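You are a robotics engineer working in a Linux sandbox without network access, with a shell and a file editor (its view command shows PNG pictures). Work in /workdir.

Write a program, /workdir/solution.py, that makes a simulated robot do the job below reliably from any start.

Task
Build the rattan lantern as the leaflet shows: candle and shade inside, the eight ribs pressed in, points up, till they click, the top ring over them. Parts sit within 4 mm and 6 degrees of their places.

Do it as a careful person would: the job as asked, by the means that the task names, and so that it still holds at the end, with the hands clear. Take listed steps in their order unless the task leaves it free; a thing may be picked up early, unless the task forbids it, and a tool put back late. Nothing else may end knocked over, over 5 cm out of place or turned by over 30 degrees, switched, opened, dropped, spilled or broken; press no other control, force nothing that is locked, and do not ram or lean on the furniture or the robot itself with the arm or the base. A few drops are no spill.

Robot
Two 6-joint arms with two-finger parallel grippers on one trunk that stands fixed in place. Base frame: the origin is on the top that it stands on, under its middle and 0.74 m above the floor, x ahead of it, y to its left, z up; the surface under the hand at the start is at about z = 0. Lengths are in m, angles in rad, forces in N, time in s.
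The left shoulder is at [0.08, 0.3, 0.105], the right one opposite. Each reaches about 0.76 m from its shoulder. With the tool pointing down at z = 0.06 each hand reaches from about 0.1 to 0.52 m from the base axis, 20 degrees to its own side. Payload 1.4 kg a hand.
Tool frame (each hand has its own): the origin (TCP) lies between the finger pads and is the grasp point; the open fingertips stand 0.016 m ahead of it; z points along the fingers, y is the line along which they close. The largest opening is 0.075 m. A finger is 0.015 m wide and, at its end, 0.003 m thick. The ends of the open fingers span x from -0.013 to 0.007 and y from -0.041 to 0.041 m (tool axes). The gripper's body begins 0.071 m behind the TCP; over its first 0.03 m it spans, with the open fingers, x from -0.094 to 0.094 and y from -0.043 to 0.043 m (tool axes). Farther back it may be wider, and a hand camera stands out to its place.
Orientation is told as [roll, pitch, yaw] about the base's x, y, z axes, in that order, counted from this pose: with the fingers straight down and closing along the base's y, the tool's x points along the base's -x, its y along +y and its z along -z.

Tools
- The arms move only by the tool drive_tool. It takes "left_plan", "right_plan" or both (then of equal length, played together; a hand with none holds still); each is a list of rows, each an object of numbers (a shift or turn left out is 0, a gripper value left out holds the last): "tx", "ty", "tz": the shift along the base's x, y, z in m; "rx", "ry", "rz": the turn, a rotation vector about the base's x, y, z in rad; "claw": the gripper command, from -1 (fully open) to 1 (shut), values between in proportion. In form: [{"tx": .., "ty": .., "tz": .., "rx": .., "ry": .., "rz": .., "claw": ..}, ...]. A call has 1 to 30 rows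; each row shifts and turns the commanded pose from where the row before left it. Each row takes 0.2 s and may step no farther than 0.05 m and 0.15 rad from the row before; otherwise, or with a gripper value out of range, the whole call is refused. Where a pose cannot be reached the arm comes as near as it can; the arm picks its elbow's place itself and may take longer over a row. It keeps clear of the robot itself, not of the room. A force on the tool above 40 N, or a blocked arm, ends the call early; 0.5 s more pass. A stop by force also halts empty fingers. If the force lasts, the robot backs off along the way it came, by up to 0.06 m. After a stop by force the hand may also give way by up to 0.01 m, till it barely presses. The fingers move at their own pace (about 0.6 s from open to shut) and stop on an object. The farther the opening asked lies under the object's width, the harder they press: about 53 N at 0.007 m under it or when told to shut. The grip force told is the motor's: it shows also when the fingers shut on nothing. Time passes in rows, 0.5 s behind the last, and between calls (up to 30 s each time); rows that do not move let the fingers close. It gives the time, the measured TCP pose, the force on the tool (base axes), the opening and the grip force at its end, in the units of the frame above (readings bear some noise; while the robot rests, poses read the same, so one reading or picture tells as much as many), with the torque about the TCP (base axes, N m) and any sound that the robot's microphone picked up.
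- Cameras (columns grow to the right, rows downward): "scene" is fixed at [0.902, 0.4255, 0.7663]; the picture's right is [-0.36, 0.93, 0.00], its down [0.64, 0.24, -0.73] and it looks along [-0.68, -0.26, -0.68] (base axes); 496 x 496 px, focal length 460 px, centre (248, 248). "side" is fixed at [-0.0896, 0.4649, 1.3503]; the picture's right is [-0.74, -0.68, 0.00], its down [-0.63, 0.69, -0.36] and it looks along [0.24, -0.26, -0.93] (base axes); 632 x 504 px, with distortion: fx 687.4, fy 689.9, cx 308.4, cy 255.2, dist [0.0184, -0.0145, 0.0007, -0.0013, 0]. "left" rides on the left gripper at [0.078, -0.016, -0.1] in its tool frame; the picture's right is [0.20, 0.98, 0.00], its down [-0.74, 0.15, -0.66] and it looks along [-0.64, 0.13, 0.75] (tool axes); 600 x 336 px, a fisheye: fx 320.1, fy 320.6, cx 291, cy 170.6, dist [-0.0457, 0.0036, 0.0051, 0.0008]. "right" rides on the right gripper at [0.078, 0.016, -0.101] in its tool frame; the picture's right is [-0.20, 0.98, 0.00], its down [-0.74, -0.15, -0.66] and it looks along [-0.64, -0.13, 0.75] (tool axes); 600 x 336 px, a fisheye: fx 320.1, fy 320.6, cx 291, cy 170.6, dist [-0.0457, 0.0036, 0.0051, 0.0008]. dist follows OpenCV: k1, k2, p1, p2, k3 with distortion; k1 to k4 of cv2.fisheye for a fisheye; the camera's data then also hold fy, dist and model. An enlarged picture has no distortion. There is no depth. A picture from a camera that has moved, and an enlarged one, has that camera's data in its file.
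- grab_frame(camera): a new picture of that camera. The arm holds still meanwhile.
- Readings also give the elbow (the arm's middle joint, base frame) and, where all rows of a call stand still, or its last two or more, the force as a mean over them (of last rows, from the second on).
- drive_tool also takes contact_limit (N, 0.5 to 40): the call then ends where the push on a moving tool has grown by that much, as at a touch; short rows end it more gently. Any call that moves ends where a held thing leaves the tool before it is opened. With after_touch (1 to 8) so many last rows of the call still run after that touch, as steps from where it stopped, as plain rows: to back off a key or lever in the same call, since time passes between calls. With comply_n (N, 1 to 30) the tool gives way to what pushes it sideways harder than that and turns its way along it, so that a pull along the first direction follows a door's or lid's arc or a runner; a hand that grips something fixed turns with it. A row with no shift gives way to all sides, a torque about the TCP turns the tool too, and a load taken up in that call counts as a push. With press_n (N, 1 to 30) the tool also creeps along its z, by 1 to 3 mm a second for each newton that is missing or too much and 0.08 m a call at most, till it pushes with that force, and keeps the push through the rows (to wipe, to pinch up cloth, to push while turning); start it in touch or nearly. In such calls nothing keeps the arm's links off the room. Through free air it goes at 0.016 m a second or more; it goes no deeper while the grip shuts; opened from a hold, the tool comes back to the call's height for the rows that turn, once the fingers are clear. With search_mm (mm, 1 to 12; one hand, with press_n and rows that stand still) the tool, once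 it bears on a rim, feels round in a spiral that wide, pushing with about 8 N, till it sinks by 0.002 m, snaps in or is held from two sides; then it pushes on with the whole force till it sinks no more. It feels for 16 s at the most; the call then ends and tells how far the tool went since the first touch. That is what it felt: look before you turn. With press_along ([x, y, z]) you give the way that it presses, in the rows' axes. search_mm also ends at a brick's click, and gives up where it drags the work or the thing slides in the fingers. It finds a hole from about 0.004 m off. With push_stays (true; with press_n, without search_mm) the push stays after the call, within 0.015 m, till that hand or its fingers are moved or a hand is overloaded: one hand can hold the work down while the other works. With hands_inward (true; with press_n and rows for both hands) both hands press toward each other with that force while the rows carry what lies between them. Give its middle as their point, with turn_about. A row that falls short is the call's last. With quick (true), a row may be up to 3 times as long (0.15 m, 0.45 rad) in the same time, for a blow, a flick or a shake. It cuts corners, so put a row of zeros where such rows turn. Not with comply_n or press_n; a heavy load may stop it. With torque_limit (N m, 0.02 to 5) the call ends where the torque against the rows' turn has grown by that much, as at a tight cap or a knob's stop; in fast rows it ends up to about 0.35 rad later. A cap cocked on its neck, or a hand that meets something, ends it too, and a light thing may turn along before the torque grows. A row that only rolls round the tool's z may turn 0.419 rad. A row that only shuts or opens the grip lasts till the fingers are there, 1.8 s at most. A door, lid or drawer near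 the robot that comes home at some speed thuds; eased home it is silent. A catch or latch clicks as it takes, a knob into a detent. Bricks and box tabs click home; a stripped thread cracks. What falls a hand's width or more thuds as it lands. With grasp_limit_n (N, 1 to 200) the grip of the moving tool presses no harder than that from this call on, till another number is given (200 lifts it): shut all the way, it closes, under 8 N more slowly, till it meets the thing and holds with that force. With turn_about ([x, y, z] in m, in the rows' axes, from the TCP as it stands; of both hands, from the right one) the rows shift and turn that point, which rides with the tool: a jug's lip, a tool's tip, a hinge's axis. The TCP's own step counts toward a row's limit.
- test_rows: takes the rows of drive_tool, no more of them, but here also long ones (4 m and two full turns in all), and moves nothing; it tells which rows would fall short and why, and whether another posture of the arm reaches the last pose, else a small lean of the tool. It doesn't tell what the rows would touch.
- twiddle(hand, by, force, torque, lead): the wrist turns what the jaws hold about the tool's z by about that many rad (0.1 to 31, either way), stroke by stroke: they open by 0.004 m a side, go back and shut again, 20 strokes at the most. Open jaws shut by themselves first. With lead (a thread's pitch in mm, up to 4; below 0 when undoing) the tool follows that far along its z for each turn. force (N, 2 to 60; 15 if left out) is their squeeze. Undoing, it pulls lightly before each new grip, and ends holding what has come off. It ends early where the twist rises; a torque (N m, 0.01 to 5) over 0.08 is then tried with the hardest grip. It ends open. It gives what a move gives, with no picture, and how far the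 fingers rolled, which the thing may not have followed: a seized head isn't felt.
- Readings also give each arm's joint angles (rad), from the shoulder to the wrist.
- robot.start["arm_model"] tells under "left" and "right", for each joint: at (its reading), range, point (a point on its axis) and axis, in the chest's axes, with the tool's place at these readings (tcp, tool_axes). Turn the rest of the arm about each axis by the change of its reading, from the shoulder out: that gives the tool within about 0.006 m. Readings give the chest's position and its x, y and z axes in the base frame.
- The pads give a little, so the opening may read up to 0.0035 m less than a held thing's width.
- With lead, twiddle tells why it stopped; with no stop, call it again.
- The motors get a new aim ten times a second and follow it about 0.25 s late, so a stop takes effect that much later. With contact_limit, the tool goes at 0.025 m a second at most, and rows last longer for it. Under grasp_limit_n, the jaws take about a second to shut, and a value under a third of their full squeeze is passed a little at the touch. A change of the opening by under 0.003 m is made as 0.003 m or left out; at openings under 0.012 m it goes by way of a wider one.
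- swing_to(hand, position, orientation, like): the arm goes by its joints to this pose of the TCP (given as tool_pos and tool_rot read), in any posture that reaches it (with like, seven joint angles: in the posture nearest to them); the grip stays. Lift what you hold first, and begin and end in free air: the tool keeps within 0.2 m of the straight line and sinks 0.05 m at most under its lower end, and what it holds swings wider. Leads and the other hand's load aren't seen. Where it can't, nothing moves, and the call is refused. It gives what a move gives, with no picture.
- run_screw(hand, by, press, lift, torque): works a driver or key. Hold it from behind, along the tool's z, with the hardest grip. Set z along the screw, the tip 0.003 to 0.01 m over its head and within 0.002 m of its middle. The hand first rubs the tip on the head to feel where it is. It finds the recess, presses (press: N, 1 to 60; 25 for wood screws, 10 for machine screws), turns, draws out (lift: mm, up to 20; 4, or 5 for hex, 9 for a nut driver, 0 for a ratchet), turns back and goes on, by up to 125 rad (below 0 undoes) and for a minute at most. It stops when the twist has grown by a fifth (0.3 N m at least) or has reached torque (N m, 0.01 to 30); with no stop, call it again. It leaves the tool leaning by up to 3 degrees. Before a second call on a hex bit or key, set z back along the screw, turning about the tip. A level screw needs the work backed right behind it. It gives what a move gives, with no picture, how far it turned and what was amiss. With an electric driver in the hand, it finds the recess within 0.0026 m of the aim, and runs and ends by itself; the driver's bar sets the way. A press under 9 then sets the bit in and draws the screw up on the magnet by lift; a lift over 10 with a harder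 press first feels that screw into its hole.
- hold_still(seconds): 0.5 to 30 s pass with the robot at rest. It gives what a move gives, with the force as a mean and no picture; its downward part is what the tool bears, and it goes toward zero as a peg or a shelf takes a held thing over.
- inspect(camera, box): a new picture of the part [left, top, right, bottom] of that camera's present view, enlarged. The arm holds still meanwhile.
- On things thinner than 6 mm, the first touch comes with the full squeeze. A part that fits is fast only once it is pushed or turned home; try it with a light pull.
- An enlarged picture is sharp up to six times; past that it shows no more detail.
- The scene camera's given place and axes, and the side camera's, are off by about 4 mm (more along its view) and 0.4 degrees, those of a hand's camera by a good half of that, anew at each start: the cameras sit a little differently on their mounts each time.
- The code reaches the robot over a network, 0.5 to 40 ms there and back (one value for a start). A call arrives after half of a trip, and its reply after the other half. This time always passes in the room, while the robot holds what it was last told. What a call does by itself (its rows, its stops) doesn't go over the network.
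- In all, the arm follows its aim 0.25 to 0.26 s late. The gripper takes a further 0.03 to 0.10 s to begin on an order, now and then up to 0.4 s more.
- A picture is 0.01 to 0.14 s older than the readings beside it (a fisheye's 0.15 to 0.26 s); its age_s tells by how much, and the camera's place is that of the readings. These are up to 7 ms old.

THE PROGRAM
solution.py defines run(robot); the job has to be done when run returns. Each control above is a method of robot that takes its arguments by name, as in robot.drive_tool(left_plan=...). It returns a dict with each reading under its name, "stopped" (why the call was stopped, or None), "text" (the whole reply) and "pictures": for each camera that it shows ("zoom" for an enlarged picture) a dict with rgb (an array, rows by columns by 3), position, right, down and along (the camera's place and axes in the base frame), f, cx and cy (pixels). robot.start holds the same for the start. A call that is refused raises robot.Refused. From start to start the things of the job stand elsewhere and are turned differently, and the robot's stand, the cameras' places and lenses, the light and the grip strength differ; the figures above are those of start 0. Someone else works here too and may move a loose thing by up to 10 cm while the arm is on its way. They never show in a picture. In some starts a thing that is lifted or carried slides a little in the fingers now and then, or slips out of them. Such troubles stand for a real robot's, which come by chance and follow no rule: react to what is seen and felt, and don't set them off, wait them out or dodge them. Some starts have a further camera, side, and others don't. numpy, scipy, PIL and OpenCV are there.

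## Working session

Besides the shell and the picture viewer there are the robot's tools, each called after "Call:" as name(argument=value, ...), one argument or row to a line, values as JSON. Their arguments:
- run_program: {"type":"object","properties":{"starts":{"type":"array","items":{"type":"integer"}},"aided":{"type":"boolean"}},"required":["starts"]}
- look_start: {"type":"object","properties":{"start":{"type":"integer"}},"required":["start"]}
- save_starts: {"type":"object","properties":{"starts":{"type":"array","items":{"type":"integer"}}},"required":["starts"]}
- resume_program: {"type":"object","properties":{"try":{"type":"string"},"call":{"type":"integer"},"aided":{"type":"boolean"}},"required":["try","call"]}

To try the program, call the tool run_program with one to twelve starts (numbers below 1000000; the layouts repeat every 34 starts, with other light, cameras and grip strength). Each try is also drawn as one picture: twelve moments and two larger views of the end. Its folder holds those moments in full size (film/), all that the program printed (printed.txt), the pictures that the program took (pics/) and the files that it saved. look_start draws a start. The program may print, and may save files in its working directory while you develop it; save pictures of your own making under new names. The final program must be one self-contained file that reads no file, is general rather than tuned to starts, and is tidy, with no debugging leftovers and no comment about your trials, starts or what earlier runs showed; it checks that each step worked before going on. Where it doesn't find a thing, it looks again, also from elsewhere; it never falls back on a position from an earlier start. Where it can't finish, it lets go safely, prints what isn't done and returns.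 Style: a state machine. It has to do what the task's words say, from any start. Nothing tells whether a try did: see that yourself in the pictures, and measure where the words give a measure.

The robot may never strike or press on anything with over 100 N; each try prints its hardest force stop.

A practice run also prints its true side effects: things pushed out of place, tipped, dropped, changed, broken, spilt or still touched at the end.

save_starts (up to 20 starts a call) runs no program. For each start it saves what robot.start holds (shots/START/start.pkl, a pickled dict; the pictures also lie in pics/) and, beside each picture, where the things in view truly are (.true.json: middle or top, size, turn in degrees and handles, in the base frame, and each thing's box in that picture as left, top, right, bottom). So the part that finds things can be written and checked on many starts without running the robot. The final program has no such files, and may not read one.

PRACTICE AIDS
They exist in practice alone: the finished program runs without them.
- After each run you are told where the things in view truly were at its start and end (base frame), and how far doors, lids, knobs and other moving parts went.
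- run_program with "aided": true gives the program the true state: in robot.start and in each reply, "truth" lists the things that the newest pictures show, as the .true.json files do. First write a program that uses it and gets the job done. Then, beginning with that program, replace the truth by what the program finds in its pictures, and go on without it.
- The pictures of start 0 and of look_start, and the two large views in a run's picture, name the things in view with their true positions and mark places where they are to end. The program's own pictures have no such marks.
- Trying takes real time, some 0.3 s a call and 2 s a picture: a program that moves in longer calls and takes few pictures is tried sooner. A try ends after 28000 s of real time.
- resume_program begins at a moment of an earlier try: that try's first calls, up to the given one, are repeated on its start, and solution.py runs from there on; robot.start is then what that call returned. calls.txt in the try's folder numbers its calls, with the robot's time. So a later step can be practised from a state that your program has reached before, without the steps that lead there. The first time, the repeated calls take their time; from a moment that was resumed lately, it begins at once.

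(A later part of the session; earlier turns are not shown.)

```bash
cd /workdir && ls runs | tail -20 && wc -l src/*.py && cat dev/opt.py && cat build.sh
```

```text
028_start97
029_start137
029_start139
029_start141
029_start142
029_start143
029_start144
029_start146
029_start147
030_start139
031_start139
032_start139
033_start149
033_start150
033_start152
033_start153
033_start156
033_start157
033_start158
033_start159
   148 src/a_geom.py
    77 src/b1_space.py
   350 src/b_view.py
   155 src/b_wkit.py
   131 src/b_xfind.py
   192 src/c_arm.py
   362 src/d_rig.py
   363 src/e_plan.py
   288 src/f_sight.py
   365 src/g_job.py
  2431 total
_OPT.update(VIEWS=True,DROP=dict(candle=0.4,shade=0.4,rib=0.5,ring=0.8),LIFT=0.1)
#!/bin/bash
# usage: build.sh [extra files appended]
cd /workdir; cat src/*.py "$@" > solution.py
```

```bash
cd /workdir && cat src/d_rig.py
```

```text
# ---------------------------------------------------------------- driving and looking

OPEN_WIDTH = 0.075
ROW_KEYS = ("tx", "ty", "tz", "rx", "ry", "rz")
NO_LOAD = np.zeros((0, 4))

# Balls that fill a finger (x, z, radius) and the rest of the hand (x, y, z, radius), in mm.
FINGER = np.array([(-2, 14, 2), (5, 14, 2), (-10, 4, 2.5), (-2, 4, 2.5), (5, 4, 2.5),
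                   (-20, -7, 3), (-8, -7, 3), (4, -7, 3), (-31, -19, 4), (-19, -19, 4),
                   (-8, -19, 4), (3, -19, 4), (-43, -34, 7), (-28, -34, 7), (-13, -34, 7),
                   (1, -34, 7), (-60, -54, 12), (-32, -54, 12), (-4, -54, 12), (-85, -63, 12)]) / 1e3
PALM = np.array([(x, y, -80, 14) for x in (-82, -56, -30, -5) for y in (-31, 0, 31)]
                + [(-44, 0, z, 32) for z in (-110, -145, -180)] + [(-82, 0, -100, 18)]) / 1e3
LINK_RADII = [0.058] + [0.046] * 8


class Trouble(Exception):
    """A step did not go as planned; the text tells what was seen or felt."""


@dataclass
class Wish:
    """A view that is wanted: of the needed points, from about this distance and elevation (degrees).

    It should show the welcome points too, come from another side than the eyes in unlike,
    and have none of the twins behind the points.
    """
    needed: np.ndarray
    distance: float
    elevation: float
    unlike: tuple = ()
    welcome: tuple = ()
    twins: tuple = ()


class Arm:
    """Poses here are true ones; only aim and reading are in the motors' terms."""

    def __init__(self, rig, side):
        self.rig, self.side = rig, side
        self.chain = Chain(rig.robot.start, side)
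        self.linkage = Linkage(self.chain)
        self.foot = self.linkage.foot
        self.column = Drum(Pose(self.foot), 0.06, 0, 0.25)
        self.plinth = Block(Pose(self.foot), [-0.052, -0.118, 0], [0.052, 0.118, 0.064])
        stalk = np.linspace([-0.015, 0, -0.125], self.chain.mount.at([0, 0, -0.011]), 8)
        self.palm = np.vstack([PALM, np.c_[stalk, [0.006] * 7 + [0.02]]])
        self.load, self.lag = NO_LOAD, np.zeros(6)
        self.note(rig.robot.start)
        self.aim = self.reading

    def note(self, reply):
        side = self.side
        self.reading = Pose(reply[side + "_tool_pos"], from_rpy(reply[side + "_tool_rot"]))
        self.width = reply[side + "_grip_width"]
        q = np.array(reply[side + "_joint angles"])[self.chain.used]
        exact = self.chain.solve(self.reading, q, true=False, margin=-0.05)
        self.q = q if exact is None else exact

    @property
    def hand(self):
        return self.chain.hand(self.q)

    @property
    def other(self):
        return self.rig.arms["left" if self.side == "right" else "right"]

    def hand_balls(self, width=None):
        """The hand as balls (x, y, z, radius) in its own frame."""
        x, z, r = FINGER.T
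        y = (self.width if width is None else width) / 2 + r
        return np.vstack([np.c_[x, y, z, r], np.c_[x, -y, z, r], self.palm])

    def balls(self, hands, width=None, load=NO_LOAD):
        """The arm with its hand and a load as centres and radii, for each of these hand poses."""
        joints = self.linkage.forward(self.linkage.inverse(hands)[0])[1]
        shoulder, elbow, knuckle, wrist = np.moveaxis(joints, -2, 0)
        motor = wrist + 0.066 * unit(np.cross(wrist - knuckle, np.cross(UP, wrist - self.foot)))
        links = [*np.linspace(elbow, knuckle, 6), *np.linspace(shoulder, elbow, 5)[2:4], motor]
        own = np.vstack([self.hand_balls(width), load])
        return (np.concatenate([np.stack(links, -2), hands.at(own[:, :3])], -2),
                np.r_[LINK_RADII, own[:, 3]])

    def solid(self, hand=None, load=NO_LOAD):
        return Balls(*self.balls(hand or self.hand, load=load))

    def gaps(self, hands, solids, width=None, load=NO_LOAD):
        """For each hand pose, the balls' centres and their gaps to the solids and the arms' feet."""
        centres, radii = self.balls(hands, width, load)
        gaps = nearest([*solids, self.other.column, self.other.plinth], centres)
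        hand = np.s_[..., len(LINK_RADII):]
        gaps[hand] = np.minimum(gaps, nearest([self.column, self.plinth], centres))[hand]
        return centres, gaps - radii

    def clearance(self, hands, solids, width=None, load=NO_LOAD):
        return self.gaps(hands, solids, width, load)[1].min(-1)

    def angles_for(self, hand):
        q = self.chain.solve(hand, self.linkage.inverse(hand)[0])
        if q is None:
            raise Trouble(f"a pose is out of the {self.side} arm's reach")
        return q

    def send(self, aims, opening=None, **options):
        """Command these read poses, one a row, and give the last reply."""
        rows = []
        for aim in aims:
            rows.append(dict(zip(ROW_KEYS, map(float, self.aim.gap(aim)))))
            self.aim = aim
        if opening is not None:
            rows[0]["claw"] = float(np.clip(1 - 2 * opening / OPEN_WIDTH, -1, 1))
        for first in range(0, len(rows), 30):
            reply = self.rig.call("drive_tool", **{self.side + "_plan": rows[first:first + 30]}, **options)
            if reply["stopped"] or "out of reach" in reply["text"]:
                self.aim = self.reading
                raise Trouble(f"the {self.side} arm stopped: {reply['stopped'] or 'out of reach'}")
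        return reply

    def grip(self, opening):
        self.send([self.aim], opening)

    def move(self, *goals, step=0.02, touching=False):
        """Go in straight lines through these poses; in free air, learn how far the joints lag."""
        aims = [self.aim]
        for goal in goals:
            start, q = aims[-1], self.angles_for(goal)
            gap = start.gap(self.chain.read(q + self.lag))
            count = int(max(norm(gap[:3]) / step, norm(gap[3:]) / min(0.12, 6 * step))) + 1
            aims += [start.nudged(gap * k / count) for k in range(1, count + 1)]
        reply = self.send(aims[1:])
        if not touching:
            self.lag = np.clip(self.lag + 0.7 * (q - self.q), -0.04, 0.04)
        return reply

    def press(self, goal, forces, done):
        """Push straight down toward the goal, harder step by step till done() holds, and ease off."""
        bias = self.lag
        for k, force in enumerate(forces):
            if done():
                break
            q = self.angles_for(goal.shifted(UP * min(0, self.hand.p[2] - goal.p[2])))
            if k > 0:
                bias = bias + 0.7 * (q - self.q)
            aim = self.chain.read(q + bias - force * self.chain.yielding(self.q))
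            self.send([self.aim.nudged(self.aim.gap(aim) / 2), aim])
        self.move(goal.shifted(UP * (self.hand.p[2] - goal.p[2])), step=0.01, touching=True)

    def touch_down(self):
        """Lower the hand till it or its load meets something."""
        with suppress(Trouble):
            self.send([self.aim.shifted(-depth * UP) for depth in np.arange(1, 31) * 0.01], contact_limit=8)

    def rise(self, height=0.24):
        """Lift the hand over the things on the table, leaning and shifting it as its reach needs."""
        hand = self.hand
        if hand.p[2] < height - 0.02:
            out = heading(bearing(hand.p - self.foot))
            lean, back, short = grid(rad(np.arange(-21, 60, 7)), np.arange(-2, 5) * 0.03, np.arange(4) / 4)
            steps = np.hstack([np.outer((1 - short) * (height - hand.p[2]), UP) - np.outer(back, out),
                               np.outer(lean, np.cross(out, UP))])
            rooms = [self.linkage.inverse(hand.nudged(share * steps))[1] for share in (0.5, 1)]
            shortfall = np.maximum([[0.1], [0.2]] - np.array(rooms), 0).sum(0)
            cost = abs(lean) + 8 * abs(back) + 8 * short + 30 * shortfall
            with suppress(Trouble):
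                self.move(hand.nudged(steps[cost.argmin()]))

    def route(self, goal, solids):
        """Joint angles between which the arm can sweep freely to the goal, or None."""
        solids = solids + [self.other.solid(load=self.other.load)]
        ends = self.linkage.inverse(self.hand)[0], self.linkage.inverse(goal)[0]
        low, high = self.linkage.limits.T + [[0.1], [-0.1]]
        places, room = self.gaps(self.linkage.forward(np.array(ends))[0], solids, load=self.load)

        def free(angles):
            """Near an end, each ball may be as close to things as it is there."""
            centres, gaps = self.gaps(self.linkage.forward(angles)[0], solids, load=self.load)
            wanted = (room - 0.003 + 0.15 * norm(centres[:, None] - places, axis=-1)).min(1)
            return (gaps > np.minimum(wanted, 0.022)).all(-1)

        def passable(a, b):
            way = np.linspace(a, b, int(np.abs(b - a).max() / 0.03) + 2)
            return free(way[2::5]).all() and free(way).all()

        if passable(*ends):
            return []
        random = self.rig.random
        for scatter in 0.15, 0.2, 0.3, 0.45:
            along = random.uniform(-0.1, 1.1, (200, 1))
            spread = scatter * np.minimum(0.3 + 3 * np.abs(along * (1 - along)), 1) * SWAY
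            nodes = random.normal(ends[0] + along * (ends[1] - ends[0]), spread)
            nodes = nodes[((nodes > low) & (nodes < high)).all(1)]
            nodes = nodes[self.linkage.inverse(self.linkage.forward(nodes)[0])[1] > 0.1]
            nodes = np.vstack([ends, nodes[free(nodes)]])
            way = shortest_way(nodes, passable)
            if way is not None:
                return way
        return None

    def travel(self, goal, solids, opening=None):
        """Go to the goal round the solids and the other arm, and only there set the fingers'
        opening; tell whether there was a way."""
        vias = self.route(goal, solids)
        if vias is None:
            return False
        aims, start, self.lag = [], self.q, np.zeros(6)
        for stop in [*(self.linkage.forward(via)[0] for via in vias), goal]:
            end = self.chain.solve(stop, self.linkage.inverse(stop)[0], margin=0.02)
            if end is None:
                return False
            hands = self.linkage.forward(np.linspace(start, end, 9))[0]
            gaps = np.array([hands[k].gap(hands[k + 1]) for k in range(8)]).reshape(8, 2, 3)
            count = int(8 * (norm(gaps, axis=-1) / [0.035, 0.12]).max()) + 1
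            shares = np.r_[0.4, np.arange(1, count), count - 0.3, count] / count
            aims += [self.chain.read(start + (end - start) * share) for share in shares]
            start = end
        self.send(aims)
        if norm(self.hand.p - goal.p) > 0.025:
            self.aim = self.reading
            raise Trouble(f"the {self.side} arm did not arrive")
        if opening is not None and abs(opening - self.width) > 0.003:
            self.grip(opening)
        return True

    def vantages(self, wish, screens):
        """Hand poses for the wished view past the screens, the best first, and how much each misses."""
        random, count = self.rig.random, 12000
        needed, distance, elevation = wish.needed, wish.distance, rad(wish.elevation)
        points, middle = np.vstack([needed, *wish.welcome]), np.mean(needed, axis=0)
        lens, mount = self.rig.lenses[self.side], self.chain.mount
        far = distance * np.exp(random.normal(0, 0.22, count))
        high = np.clip(random.normal(elevation, 0.28, count), 0.15, 1.55)
        around, spin = random.uniform(-np.pi, np.pi, (2, count))
        out = np.cos(high)[:, None] * heading(around) + np.sin(high)[:, None] * UP
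        rays = lens.ray(random.uniform([0.15, 0.12], [0.85, 0.45], (count, 2)) * lens.size)
        eyes = Pose(middle + far[:, None] * out, about(out, spin) @ swing(rays, -out))
        hands = eyes @ mount.inverse
        angles, room = self.linkage.inverse(hands)
        cost = (2 * np.log(far / distance) ** 2 + (high - elevation) ** 2
                + 0.05 * np.abs(angles - self.q).sum(-1) + 0.05 * (angles[:, 4] - np.pi / 2) ** 2)
        for eye in wish.unlike:
            cost += np.maximum(out @ unit(eye - middle), 0) ** 4
        keep = np.flatnonzero(room > 0.12)
        keep = keep[np.argsort(cost[keep])[:1200]]
        hands, eyes, cost = hands[keep], eyes[keep], cost[keep]
        local, own = hands.inverse.at(points), self.hand_balls(0)
        seen = (lens.inside(lens.project(mount.local(local)), 15)
                & ~Balls(own[:, :3], own[:, 3]).hides(local, mount.p)
                & ~hidden_by(screens, points, eyes.p[:, None])
                & ~hidden_by(wish.twins, 3 * points - 2 * eyes.p[:, None], eyes.p[:, None]))
        missed = 1 - seen[:, :len(needed)].mean(1)
        order = np.argsort(cost + 4 * missed + 1.5 * (1 - seen.mean(1)))
        return hands[order], missed[order]

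    def go_to_any(self, hands, solids, margin, opening=None):
        """Travel to the first of these poses that is free and has a way; tell whether one had."""
        crowd, tried = solids + [self.other.solid(load=self.other.load)], 0
        for first in range(0, len(hands.p), 60):
            some = hands[first:first + 60]
            for k in np.flatnonzero(self.clearance(some, crowd) > margin):
                if self.travel(some[k], solids, opening):
                    return True
                tried += 1
                if tried == 3:
                    return False
        return False

    def rests(self):
        """Poses in which the arm is drawn back and up, the outward ones first."""
        azimuth, reach = grid(rad(np.array([30, 50, 10, 70, -10, -30, -50])), [0.22, 0.3])
        azimuth = azimuth * np.sign(self.foot[1])
        return Pose(self.foot + reach[:, None] * heading(azimuth) + 0.28 * UP, tool_axes(azimuth, rad(38)))


SWAY = np.array([0.7, 1, 1, 1, 0.5, 0.5])


def shortest_way(nodes, passable):
    """The nodes on a short way from the first to the second, testing only the steps it needs."""
    lengths = norm((nodes[:, None] - nodes) / SWAY, axis=-1)
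    costs, sure = lengths + lengths ** 2 / 3 + 0.3, set()
    for _ in range(90):
        before, way = dijkstra(costs, indices=1, return_predecessors=True)[1], [0]
        while way[-1] > 1 or len(way) == 1:
            way.append(before[way[-1]])
        if way[-1] != 1:
            return None
        for a, b in zip(way, way[1:]):
            if (a, b) not in sure and not passable(nodes[a], nodes[b]):
                costs[a, b] = costs[b, a] = np.inf
                break
            sure.add((a, b))
        else:
            return list(nodes[way[1:-1]])
    return None


class Rig:
    """The robot with its two arms and its cameras."""

    def __init__(self, robot):
        self.robot, self.random, self.clicks = robot, np.random.default_rng(0), 0
        self.arms = {side: Arm(self, side) for side in ("left", "right")}
        pictures = robot.start["pictures"]
        self.lenses = {name: Lens(picture) for name, picture in pictures.items()}
        self.fixed = {name: (camera_pose(picture), spread_of(0.005, 0.005, 0.007, 0.007))
                      for name, picture in pictures.items() if name not in self.arms}

    def call(self, control, **arguments):
        """Use a control, note the readings, and keep count of the push fits that are heard to be home."""
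        reply = getattr(self.robot, control)(**arguments)
        for arm in self.arms.values():
            if arm.side + "_tool_pos" in reply:
                arm.note(reply)
        heard = reply.get("heard") or ""
        self.clicks += heard.count("snap") - heard.count("pop")
        return reply

    def eye(self, name):
        if name in self.fixed:
            return self.fixed[name]
        arm = self.arms[name]
        return arm.chain.camera_doubt(arm.q)

    def solids(self):
        return [solid for arm in self.arms.values() for solid in (arm.solid(), arm.column)]

    def sees(self, name, points, screens):
        """The share of these points that the camera has in plain sight."""
        eye, lens = self.eye(name)[0], self.lenses[name]
        return np.mean(lens.inside(lens.project(eye.local(points)))
                       & ~hidden_by(self.solids() + screens, points, eye.p))

    def view(self, name, picture):
        angles = self.arms[name].q if name in self.arms else None
        return View(name, picture, *self.eye(name), angles, self.solids())

    def frame(self, name):
        return self.view(name, self.call("grab_frame", camera=name)["pictures"][name])

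    def zoom(self, name, points, margin=0.01):
        """An enlarged view of the space round these points."""
        eye, lens = self.eye(name)[0], self.lenses[name]
        cloud = np.reshape(points, (-1, 1, 3)) + margin * np.vstack([np.eye(3), -np.eye(3)])
        uv = np.clip(lens.project(eye.local(cloud.reshape(-1, 3))), 0, lens.size)
        low, high = uv.min(0), uv.max(0)
        side = np.minimum(max((high - low).max(), lens.size.max() / 6), lens.size)
        low = np.clip((low + high - side) / 2, 0, lens.size - side)
        box = [int(v) for v in (*low, *(low + side))]
        return self.view(name, self.call("inspect", camera=name, box=box)["pictures"]["zoom"])

    def learn(self, fit):
        """Better a camera's pose from a fit of its one view to something that is known."""
        view = fit.views[0]
        eye, firmness = fit.sighting()
        if view.name in self.arms:
            self.arms[view.name].chain.learn(view.angles, eye, firmness)
        else:
            pose, doubt = self.fixed[view.name]
            doubt = np.linalg.inv(np.linalg.inv(doubt) + firmness)
            self.fixed[view.name] = pose.nudged(doubt @ firmness @ pose.gap(eye)), doubt
```

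```bash
cd /workdir && cat src/c_arm.py src/f_sight.py
```

```text
# ---------------------------------------------------------------- arm model

class Linkage:
    """An arm's plain geometry, for many poses at once: a turntable, three hinges in a plane,
    a wrist that swings out of that plane, and a roll."""

    STRAIGHT = np.array([0, 0, 0, 0, np.pi / 2, 0])

    def __init__(self, chain):
        tool, P, A = chain.walk(self.STRAIGHT)
        self.limits = chain.limits
        self.signs = np.sign(A[range(6), [2, 1, 1, 1, 0, 2]])
        self.foot = P[0] * [1, 1, 0]
        wrist = np.array([P[5, 0], P[5, 1], P[4, 2]])
        self.tool = Pose(tool.p - wrist)
        links = np.diff([self.foot, P[1], P[2], P[3], wrist], axis=0)
        self.links = links[:, 2] + 1j * links[:, 0]

    def forward(self, q):
        """The hand's pose, and the places of shoulder, elbow, forearm's end and wrist."""
        a = (q - self.STRAIGHT) * self.signs
        pitch = np.cumsum(a[..., :4] * [0, 1, 1, 1], -1)
        plane = np.cumsum(self.links * np.exp(1j * pitch), -1)[..., None]
        joints = self.foot + plane.real * UP + plane.imag * heading(a[..., :1])
        R = (about(UP, a[..., 0]) @ about(LEFT, pitch[..., 3]) @ about(AHEAD, a[..., 4])
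             @ about(UP, a[..., 5]))
        return Pose(joints[..., 3, :], R) @ self.tool, joints

    def inverse(self, hand):
        """The angles for a hand's pose, and the room that is left to the joints' ends."""
        wrist = (hand @ self.tool.inverse).p - self.foot
        azimuth = bearing(wrist)
        R = about(-UP, azimuth) @ hand.R
        pitch = np.arctan2(R[..., 0, 2], R[..., 2, 2])
        post, upper, fore, last = self.links
        span = wrist[..., 2] + 1j * norm(wrist[..., :2], axis=-1) - post - last * np.exp(1j * pitch)
        cosine = (abs(span) ** 2 - abs(upper) ** 2 - abs(fore) ** 2) / (2 * abs(upper * fore))
        bend = np.arccos(np.clip(cosine, -1, 1))
        elbow = bend - np.angle(fore / upper)
        shoulder = np.angle(span / (upper + fore * np.exp(1j * elbow)))
        a = [azimuth, shoulder, elbow, wrap(pitch - shoulder - elbow),
             -np.arcsin(np.clip(R[..., 1, 2], -1, 1)), np.arctan2(R[..., 1, 0], R[..., 1, 1])]
        q = self.STRAIGHT + np.stack(a, -1) * self.signs
        room = np.minimum(q - self.limits[:, 0], self.limits[:, 1] - q).min(-1)
        return q, np.minimum(room, bend - 0.35)


class Chain:
    """One arm's kinematics: as the motors read it, and as the pictures show it to be.

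    The errors are, per joint, a small shift and turn of its axis, a zero offset, a gain
    and a sag under gravity, and last the shift and turn of the camera on its mount.
    """

    MASSES = (1.3, 1.0, 0.4, 0.9)
    STIFFNESS = np.array([340, 340, 480, 14, 14, 14])
    SPREAD = np.r_[[0.012, 0.012, 0.008], [0.007] * 3, ([0.0015] * 3 + [0.005] * 3) * 5,
                   [0.02, 0.02, 0.02, 0.04, 0.04, 0.04], [0.008] * 6,
                   [0.0, 0.002, 0.002, 0.005, 0.005, 0.005], [0.002] * 3, [0.005] * 3]
    PLAY = np.array([0.0004] * 3 + [0.0015] * 3)

    def __init__(self, start, side):
        model, chest = start["arm_model"][side], np.array(start["chest position"])
        self.used = [i for i, (low, high) in enumerate(model["range"]) if high > low]
        self.rest = np.array(model["at"])[self.used]
        self.limits = np.array(model["range"])[self.used]
        self.points = np.array(model["point"])[self.used] + chest
        self.axes = unit(np.array(model["axis"])[self.used])
        self.tool = Pose(model["tcp"] + chest, squared_up(np.transpose(model["tool_axes"])))
        self.given_mount = self.tool.inverse @ camera_pose(start["pictures"][side])
        self.errors = np.zeros(len(self.SPREAD))
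        self.doubt = np.diag(self.SPREAD ** 2)
        self.sightings = []

    def walk(self, q, shifts=None):
        """Tool pose, joint points and joint axes at these angles."""
        R, t = np.eye(3), np.zeros(3)
        points, axes = np.empty((6, 3)), np.empty((6, 3))
        for i in range(6):
            point = self.points[i]
            if shifts is not None:
                bent = R @ turn(shifts[i, 3:])
                t, R = t + R @ (point + shifts[i, :3]) - bent @ point, bent
            points[i], axes[i] = R @ point + t, R @ self.axes[i]
            R = R @ turn(self.axes[i] * (q[i] - self.rest[i]))
            t = points[i] - R @ point
        return Pose(t, R) @ self.tool, points, axes

    def read(self, q):
        return self.walk(q)[0]

    def yielding(self, q):
        """How far the joints give way for each newton with which the hand pushes down."""
        hand, P, A = self.walk(q)
        return np.cross(A, hand.p - P)[:, 2] / self.STIFFNESS

    def gravity(self, q):
        tool, P, A = self.walk(q)
        middles = np.array([(P[1] + P[2]) / 2, (P[2] + P[3]) / 2, P[4], tool.p - 0.12 * tool.z])
        weights = 9.81 * np.array(self.MASSES) * (np.arange(6)[:, None] <= [1, 2, 3, 5])
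        lever = ((middles[None] - P[:, None]) * weights[..., None]).sum(1)
        return A[:, 1] * lever[:, 0] - A[:, 0] * lever[:, 1]

    def bent(self, q):
        e = self.errors
        return self.walk(q + e[36:42] + e[42:48] * (q - self.rest) + e[48:54] * self.gravity(q),
                         e[:36].reshape(6, 6))

    def hand(self, q):
        return self.bent(q)[0]

    @property
    def mount(self):
        return self.given_mount.nudged(self.errors[54:])

    def camera(self, q):
        """The camera's pose, and how its shift and turn depend on the errors."""
        hand, P, A = self.bent(q)
        eye = hand @ self.mount
        J = np.zeros((6, len(self.errors)))
        for i in range(6):
            link = self.link_axes(q, i)
            J[:3, 6 * i:6 * i + 3] = J[3:, 6 * i + 3:6 * i + 6] = link
            J[:3, 6 * i + 3:6 * i + 6] = -skew(eye.p - P[i]) @ link
        J[:, 36:42] = np.vstack([np.cross(A, eye.p - P).T, A.T])
        J[:, 42:48] = J[:, 36:42] * (q - self.rest)
        J[:, 48:54] = J[:, 36:42] * self.gravity(q)
        J[:3, 54:57] = J[3:, 57:60] = hand.R
        return eye, J

    def link_axes(self, q, joint):
        R = np.eye(3)
        for i in range(joint):
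            R = R @ turn(self.axes[i] * (q[i] - self.rest[i]))
        return R

    def camera_doubt(self, q):
        eye, J = self.camera(q)
        return eye, J @ self.doubt @ J.T + np.diag(self.PLAY ** 2)

    def learn(self, q, eye, firmness):
        """Take in that at angles q the camera was seen at this pose, with this information."""
        play = np.diag(self.PLAY ** 2)
        self.sightings.append((q, eye, firmness @ np.linalg.inv(np.eye(6) + play @ firmness)))
        self.fit_errors()

    def fit_errors(self):
        s = self.SPREAD
        for _ in range(2):
            H, b = np.eye(len(s)), np.zeros(len(s))
            for angles, seen, weight in self.sightings:
                expected, J = self.camera(angles)
                H += (J * s).T @ weight @ (J * s)
                b += (J * s).T @ weight @ (expected.gap(seen) + J @ self.errors)
            inverse = np.linalg.inv(H)
            self.errors = s * (inverse @ b)
        self.doubt = inverse * np.outer(s, s)

    def pull_on(self, landmark):
        """How firmly the sightings hold the landmark that they rest on, and whither they pull it."""
        firmness = pull = coupling = 0
        for angles, seen, weight in self.sightings:
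            expected, J = self.camera(angles)
            lever = carrier(landmark.p, seen.p)
            firmness += lever.T @ weight @ lever
            pull += lever.T @ weight @ seen.gap(expected)
            coupling += J.T @ weight @ lever
        return firmness - coupling.T @ self.doubt @ coupling, pull

    def follow(self, motion):
        """Move the sightings along with their landmark."""
        self.sightings = [(angles, motion @ seen, weight) for angles, seen, weight in self.sightings]
        self.fit_errors()

    def solve(self, goal, q, true=True, margin=0.0):
        """Angles near q that bring the hand to the goal, or None."""
        scale = np.array([1, 1, 1, 0.25, 0.25, 0.25])
        low, high = self.limits[:, 0] + margin, self.limits[:, 1] - margin
        for _ in range(25):
            hand, P, A = self.bent(q) if true else self.walk(q)
            miss = hand.gap(goal) * scale
            if np.abs(miss).max() < 1e-5:
                return q
            J = np.vstack([np.cross(A, hand.p - P).T, A.T]) * scale[:, None]
            step = np.linalg.solve(J.T @ J + 2e-5 * np.eye(6), J.T @ miss)
            moved = np.clip(q + step * min(1, 0.6 / np.abs(step).max()), low, high)
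            if np.abs(moved - q).max() < 1e-5:
                break
            q = moved
        return None


# ---------------------------------------------------------------- looking for and at parts

NARROW = 0.004
CERTAIN = 0.7
NO_POINTS = np.zeros((0, 3))
BASE_PLAY = spread_of(0.001, 0.0002, 0.002, 0.012)


class Sight:
    """Moves the cameras about and keeps the world up to date with what they see."""

    def __init__(self, rig):
        self.rig, self.world, self.base_doubt = rig, None, None
        self.calibrated = self.surveyed = False

    def obstacles(self):
        known = self.world.obstacles() if self.world else [POST]
        return known + [TABLE if self.surveyed else UNSEEN]

    def park(self, arm, away_from=(), showing=NO_POINTS):
        """Draw an arm back, clear of these solids and leaving these points to the fixed cameras."""
        rests = arm.rests()
        cost = np.linspace(0, 0.15, len(rests.p))
        if away_from:
            cost += 10 * np.maximum(0.1 - arm.clearance(rests, away_from), 0)
        for eye, _ in self.rig.fixed.values() if len(showing) else []:
            cost += [arm.solid(rests[k]).hides(showing, eye.p).mean() for k in range(len(cost))]
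        if not arm.go_to_any(rests[np.argsort(cost)], self.obstacles(), 0.01, NARROW):
            raise Trouble(f"the {arm.side} arm finds no way back")

    def aim_at(self, arm, wish, avoiding=()):
        """Bring an arm's camera to the wished view; tell whether it got there."""
        screens = [arm.other.solid()] + (self.world.screens() if self.world else [])
        hands = arm.vantages(wish, screens)[0]
        return arm.go_to_any(hands, self.obstacles() + list(avoiding), 0.03, NARROW)

    def find_base(self):
        """Look with the fixed cameras, the arms out of their way; failing that, with the hands'."""
        rig = self.rig
        middle = lattice(np.linspace(0.24, 0.4, 7), np.linspace(-0.3, 0.3, 21), [BOARD])
        for arm in rig.arms.values():
            self.park(arm, showing=middle)
        if any(map(self.spot_base, rig.fixed)):
            return
        for arm in rig.arms.values():
            for inward in 0.15, 0.3, 0.0:
                spot = arm.foot + 0.25 * AHEAD - inward * np.sign(arm.foot[1]) * LEFT
                if self.aim_at(arm, Wish(spot + 2 * HOLES, 0.4, 60)) and self.spot_base(arm.side):
                    return
            self.park(arm)
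        raise Trouble("the lantern's base is not in sight")

    def spot_base(self, name):
        """Look for the base with one camera; tell whether it showed. The top ring is much like it."""
        for place in base_places(self.rig.frame(name))[:3]:
            pose = Pose(place)
            if self.rig.sees(name, BASE.rims(pose), []) > 0.6:
                view = self.rig.zoom(name, BASE.rims(pose), 0.015)
                base, ring = (Fit([view], kind.shape, pose, spread_of(0.012, spin=kind.spin))
                              for kind in (BASE, RING))
                if base.support > max(0.55, ring.support):
                    self.world, self.base_doubt = World(base.pose), base.doubt
                    return True
        return False

    def learn_from_base(self, name):
        """Better a camera's pose by a look at the base, if that shows well."""
        base = self.world.base
        eye, doubt = self.rig.eye(name)
        if self.rig.sees(name, BASE.rims(base), []) > 0.4:
            margin = 0.01 + 2 * np.sqrt(carried_to(doubt, eye.p, base.p).diagonal()[:3].max())
            fit = Fit([self.rig.zoom(name, BASE.rims(base), margin)], base_shape, base, spread_of())
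            if fit.seen.sum() > max(0.5 * fit.expected.sum(), 70):
                self.rig.learn(fit)

    def calibrate(self):
        """Let every camera see the base, the hands' from several sides."""
        base = self.world.base
        holes = base.at(HOLES + (BASE_HEIGHT + 0.001) * UP)
        for arm in self.rig.arms.values():
            eyes = []
            while len(arm.chain.sightings) < 4:
                if len(eyes) == 9:
                    raise Trouble(f"the {arm.side} camera does not make out the base")
                if self.aim_at(arm, Wish(holes, 0.3, 55, eyes)):
                    self.learn_from_base(arm.side)
                eyes.append(self.rig.eye(arm.side)[0].p)
            self.park(arm, showing=BASE.rims(base))
        self.settle_base()
        for name in self.rig.fixed:
            self.learn_from_base(name)
        self.calibrated = True

    def settle_base(self):
        """Shift and turn the base to where it best agrees with what both arms have seen."""
        base, chains = self.world.base, [arm.chain for arm in self.rig.arms.values()]
        firmness, pull = map(sum, zip(*(chain.pull_on(base) for chain in chains)))
        step = self.base_doubt @ np.linalg.solve(np.eye(6) + firmness @ self.base_doubt, pull)
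        self.world = World(base.nudged(step))
        for chain in chains:
            chain.follow(self.world.base @ base.inverse)

    def sweep(self, spots):
        """Pictures of the table round each of these spots, from the arms that are near it."""
        views, tent = [], np.vstack([0.11 * heading(np.arange(6) * np.pi / 3) + 0.04 * UP, [0.15 * UP]])
        for arm in self.rig.arms.values():
            eyes = []
            for spot in spots:
                far, farther = (norm(spot - one.foot) for one in (arm, arm.other))
                for elevation in (65, 50, 45) if far <= farther else (50,) if far < 0.6 else ():
                    if self.aim_at(arm, Wish(spot + tent, 0.4, elevation, eyes[-2:])):
                        views.append(self.rig.frame(arm.side))
                        eyes.append(views[-1].pose.p)
            if eyes:
                self.park(arm, showing=np.array(spots))
        return views + [self.rig.frame(name) for name in self.rig.fixed]

    def survey(self, focus, wanted):
        """Look round the focus first, then all over the table, till every loose part is known."""
        world, self.surveyed, views = self.world, False, []
        along = world.base.p + lattice([-0.03], [-0.27, 0.0, 0.22, 0.42], [0])
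        beside = world.base.p + lattice([-0.16, 0.08], [-0.35, -0.1, 0.15, 0.4], [0])
        for spots in [[focus]] * (focus is not None) + [along, beside]:
            views = views[-8:] + self.sweep(spots)
            self.confirm(views, world.loose)
            for kind in METHODS:
                if world.missing(kind):
                    self.search(views, kind)
            if not any(map(world.missing, METHODS)):
                break
        self.surveyed = True
        if not those(wanted, world.loose):
            raise Trouble(f"no loose {wanted.name} is in sight")

    def best_views(self, views, part):
        """Those of the views that show most of a part, and most sharply."""
        points = part.kind.rims(part.pose, np.linspace(0, part.kind.height, 4))

        def worth(view):
            hidden = hidden_by(view.arms + self.world.screens(part), points, view.pose.p)
            shown = view.lens.inside(view.project(points)) & ~hidden
            return shown.mean() ** 2 / view.blur_at(part.middle)

        return sorted(views, key=worth)[:-6:-1]

    def fit_part(self, views, part, doubt):
        world, kind = self.world, part.kind
        return Fit(views, kind.shape, part.pose, doubt, world.screens(part), world.twins(kind, part))

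    def confirm(self, views, parts):
        """Forget those of the loose parts that these views show not to be in their places."""
        for part in list(parts):
            doubt = part.doubt + spread_of(0.002, 0.001, 0.02)
            fit = self.fit_part(self.best_views(views, part), part, doubt)
            if fit.support < 0.4 and fit.expected.sum() > (120 if part.kind is RIB else 70):
                self.world.loose.remove(part)

    def glance(self, but):
        """See with the fixed cameras that the bulky parts which the arms pass by have not been moved."""
        bulky = [part for part in self.world.loose if part.kind in (CANDLE, SHADE) and part is not but]
        if bulky:
            points = np.vstack([part.kind.rims(part.pose) for part in bulky])
            names = [name for name in self.rig.fixed if self.rig.sees(name, points, []) > 0.5]
            self.confirm([self.rig.zoom(name, points, 0.03) for name in names], bulky if names else [])
        for part in set(bulky) - set(self.world.loose):
            raise Trouble(f"the {part.kind.name} has been moved")

    def search(self, views, kind):
        """Add the missing parts of a kind that the views show, standing or fallen; doubtful ones last."""
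        world, finds = self.world, []
        volume = Volume(views, kind, world.board, world.screens(margin=0.003))
        for tilt in STANDING, FALLEN:
            wanted = world.missing(kind)
            if wanted:
                taken = world.screens() + [POST, world.backdrop(0.012 * UP)]
                found = volume.candidates(taken, tilt)[:wanted + 3]
                guesses = {Part(kind, pose): merit for merit, pose in found if merit > 0.5 * found[0][0]}
                for guess, merit in guesses.items():
                    finds.append((self.try_guess(views, guess, list(guesses)[:wanted - 1]), merit))
                    if wanted == 1 and finds[-1][0].support > CERTAIN:
                        break
                self.adopt(kind, finds, 0.52)
        self.adopt(kind, finds, 0.4)

    def adopt(self, kind, finds, support):
        """Take the best of these fits with their merits for loose parts, if they have this support."""
        world = self.world
        for fit, _ in sorted(finds, key=lambda find: -find[0].proof * find[1]):
            body = kind.balls(fit.pose)[:, :3]
            apart = all(np.median(other.solid().distance(body)) > 0 for other in world.loose + world.built)
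            if fit.proof > 0.5 and fit.support > support and apart and world.missing(kind):
                world.loose.append(Part(kind, fit.pose, fit.doubt))
        world.note_racks()

    def try_guess(self, views, guess, guesses):
        """The best fit near a guess, which the other guesses may hide.

        Of a fallen part the guess doesn't tell which end is which, nor of a stout one how it is turned.
        """
        world, kind, fits = self.world, guess.kind, []
        views = self.best_views(views, guess)
        twins = world.twins(kind) + [other.solid(0.002) for other in guesses if other is not guess]
        screens = world.screens() + world.racks_under([guess])
        fallen, stout = guess.pose.tilt > 1, kind.radius > 0.02
        fine = spread_of(0.005, 0.005, 0.08, max(kind.spin, 0.008 / kind.height * fallen))
        fine[:3, :3] += np.outer(guess.pose.z, guess.pose.z) * (0.008 * fallen * (not stout)) ** 2

        def fit_near(pose, doubt, grain=0.003):
            doubt = carried_to(doubt, kind.middle(pose), pose.p)
            return Fit(views, kind.shape, pose, doubt, screens, twins, grain)

        for angle in (0, 0.8, -0.8, 1.6) if fallen and stout else (0,):
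            pose = Pose(guess.middle, about(UP, angle) @ guess.pose.R) @ Pose(-kind.height / 2 * UP)
            fits.append(fit_near(fit_near(pose, 6 * fine, 0.008).pose if stout else pose, fine))
            if fits[-1].support > CERTAIN:
                break
        fits = [max(fits, key=lambda fit: fit.proof)]
        if fallen and kind.mark:
            fits.append(fit_near(kind.flipped(fits[0].pose if stout else guess.pose), fine))
        return max(fits, key=lambda fit: fit.proof + kind.rightness(fit))

    def face(self, arm, part, unlike):
        """Bring the arm's camera near a loose part, on another side than the given eye."""
        kind = part.kind
        points = kind.rims(part.pose, np.linspace(0.25, 1, 4) * kind.height)
        distance = 0.15 + kind.radius + kind.height / 3
        return self.aim_at(arm, Wish(points, distance, 45, [unlike], twins=self.world.twins(kind, part)))

    def refind(self, arm, part, first=False):
        """Place a loose part as this arm's camera now sees it; tell how far that is from before.

        The first look has to show it; a later one only must not show it gone.
        """
        view = self.rig.zoom(arm.side, part.kind.rims(part.pose), 0.025)
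        doubt = part.doubt + first * carried_to(view.doubt, view.pose.p, part.pose.p)
        view.doubt = spread_of(0.0003, 0.0003, 0.001, 0.001)
        fits = [self.fit_part([view], part, doubt + carried_to(extra, part.middle, part.pose.p))
                for extra in (spread_of(0.002, 0.002, 0.008, 0.02), spread_of(0.008, 0.002, 0.03, 0.1))]
        fit = fits[int(fits[1].support > fits[0].support + 0.15)]
        least = 0.45 if part.kind is RIB else 0.36
        if fit.support < least if first else fit.seen.sum() < 0.32 * (fit.expected.sum() - 6):
            self.world.loose.remove(part)
            raise Trouble(f"the {part.kind.name} is not where it was seen")
        if part.pose.tilt > 1 and part.kind.rightness(fit) < -0.17:
            part.pose, part.doubt = part.kind.flipped(fit.pose), spread_of(0.003, 0.002, 0.03, 0.05)
            raise Trouble(f"the {part.kind.name} lies the other way round")
        if fit.support < 0.5 and not first:
            return 0.0
        before, part.pose, part.doubt = part.middle, fit.pose, fit.doubt
        return norm(part.middle - before)

    def post(self, watcher, seat, avoiding, unlike=()):
        return self.aim_at(watcher, self.world.wish_for(seat, unlike), avoiding)

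    def anchored(self, name, part):
        """An enlarged view of a part at the lantern, posed by the lantern in it; None if it can't be."""
        world, kind = self.world, part.kind
        points = kind.rims(part.pose, (0.02, 0.07) if kind is RIB else None)
        if self.rig.sees(name, points, world.screens(part)) < 0.3:
            return None
        view = self.rig.zoom(name, np.vstack([points, BASE.rims(world.base)]), 0.012)
        view.doubt = view.doubt + carried_to(BASE_PLAY, world.base.p, view.pose.p)
        screens = [other.solid(-0.001) for other in world.built + world.loose] + [part.solid(0.003)]
        fit = Fit([view], world.shape, world.base, spread_of(), screens, grain=0.002)
        if fit.support < 0.4:
            return None
        view.pose, view.doubt = fit.poses()[1], fit.eye_doubts[0] + spread_of(5e-5, 5e-5, 1e-4, 1e-4)
        return view

    def measure(self, part, seat, watcher, extra, sure):
        """A fit of a part near its seat, from more sides till its place is sure to this much."""
        names, views, fit = list(self.rig.lenses), [], None
        for more in range(3):
            if more and not self.post(watcher, seat, extra, [view.pose.p for view in views]):
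                continue
            views += filter(None, (self.anchored(name, part) for name in names))
            names = [watcher.side]
            for doubt in part.doubt, 4 * part.doubt + spread_of(0.008, 0.006, 0.08):
                fit = self.fit_part(views, part, doubt)
                if fit.supports[:1].sum() > 0.55 or fit.support > 0.45:
                    break
            else:
                fit = None
            if fit is not None and np.linalg.eigvalsh(fit.doubt[:2, :2]).max() < sure ** 2:
                break
        return fit
```

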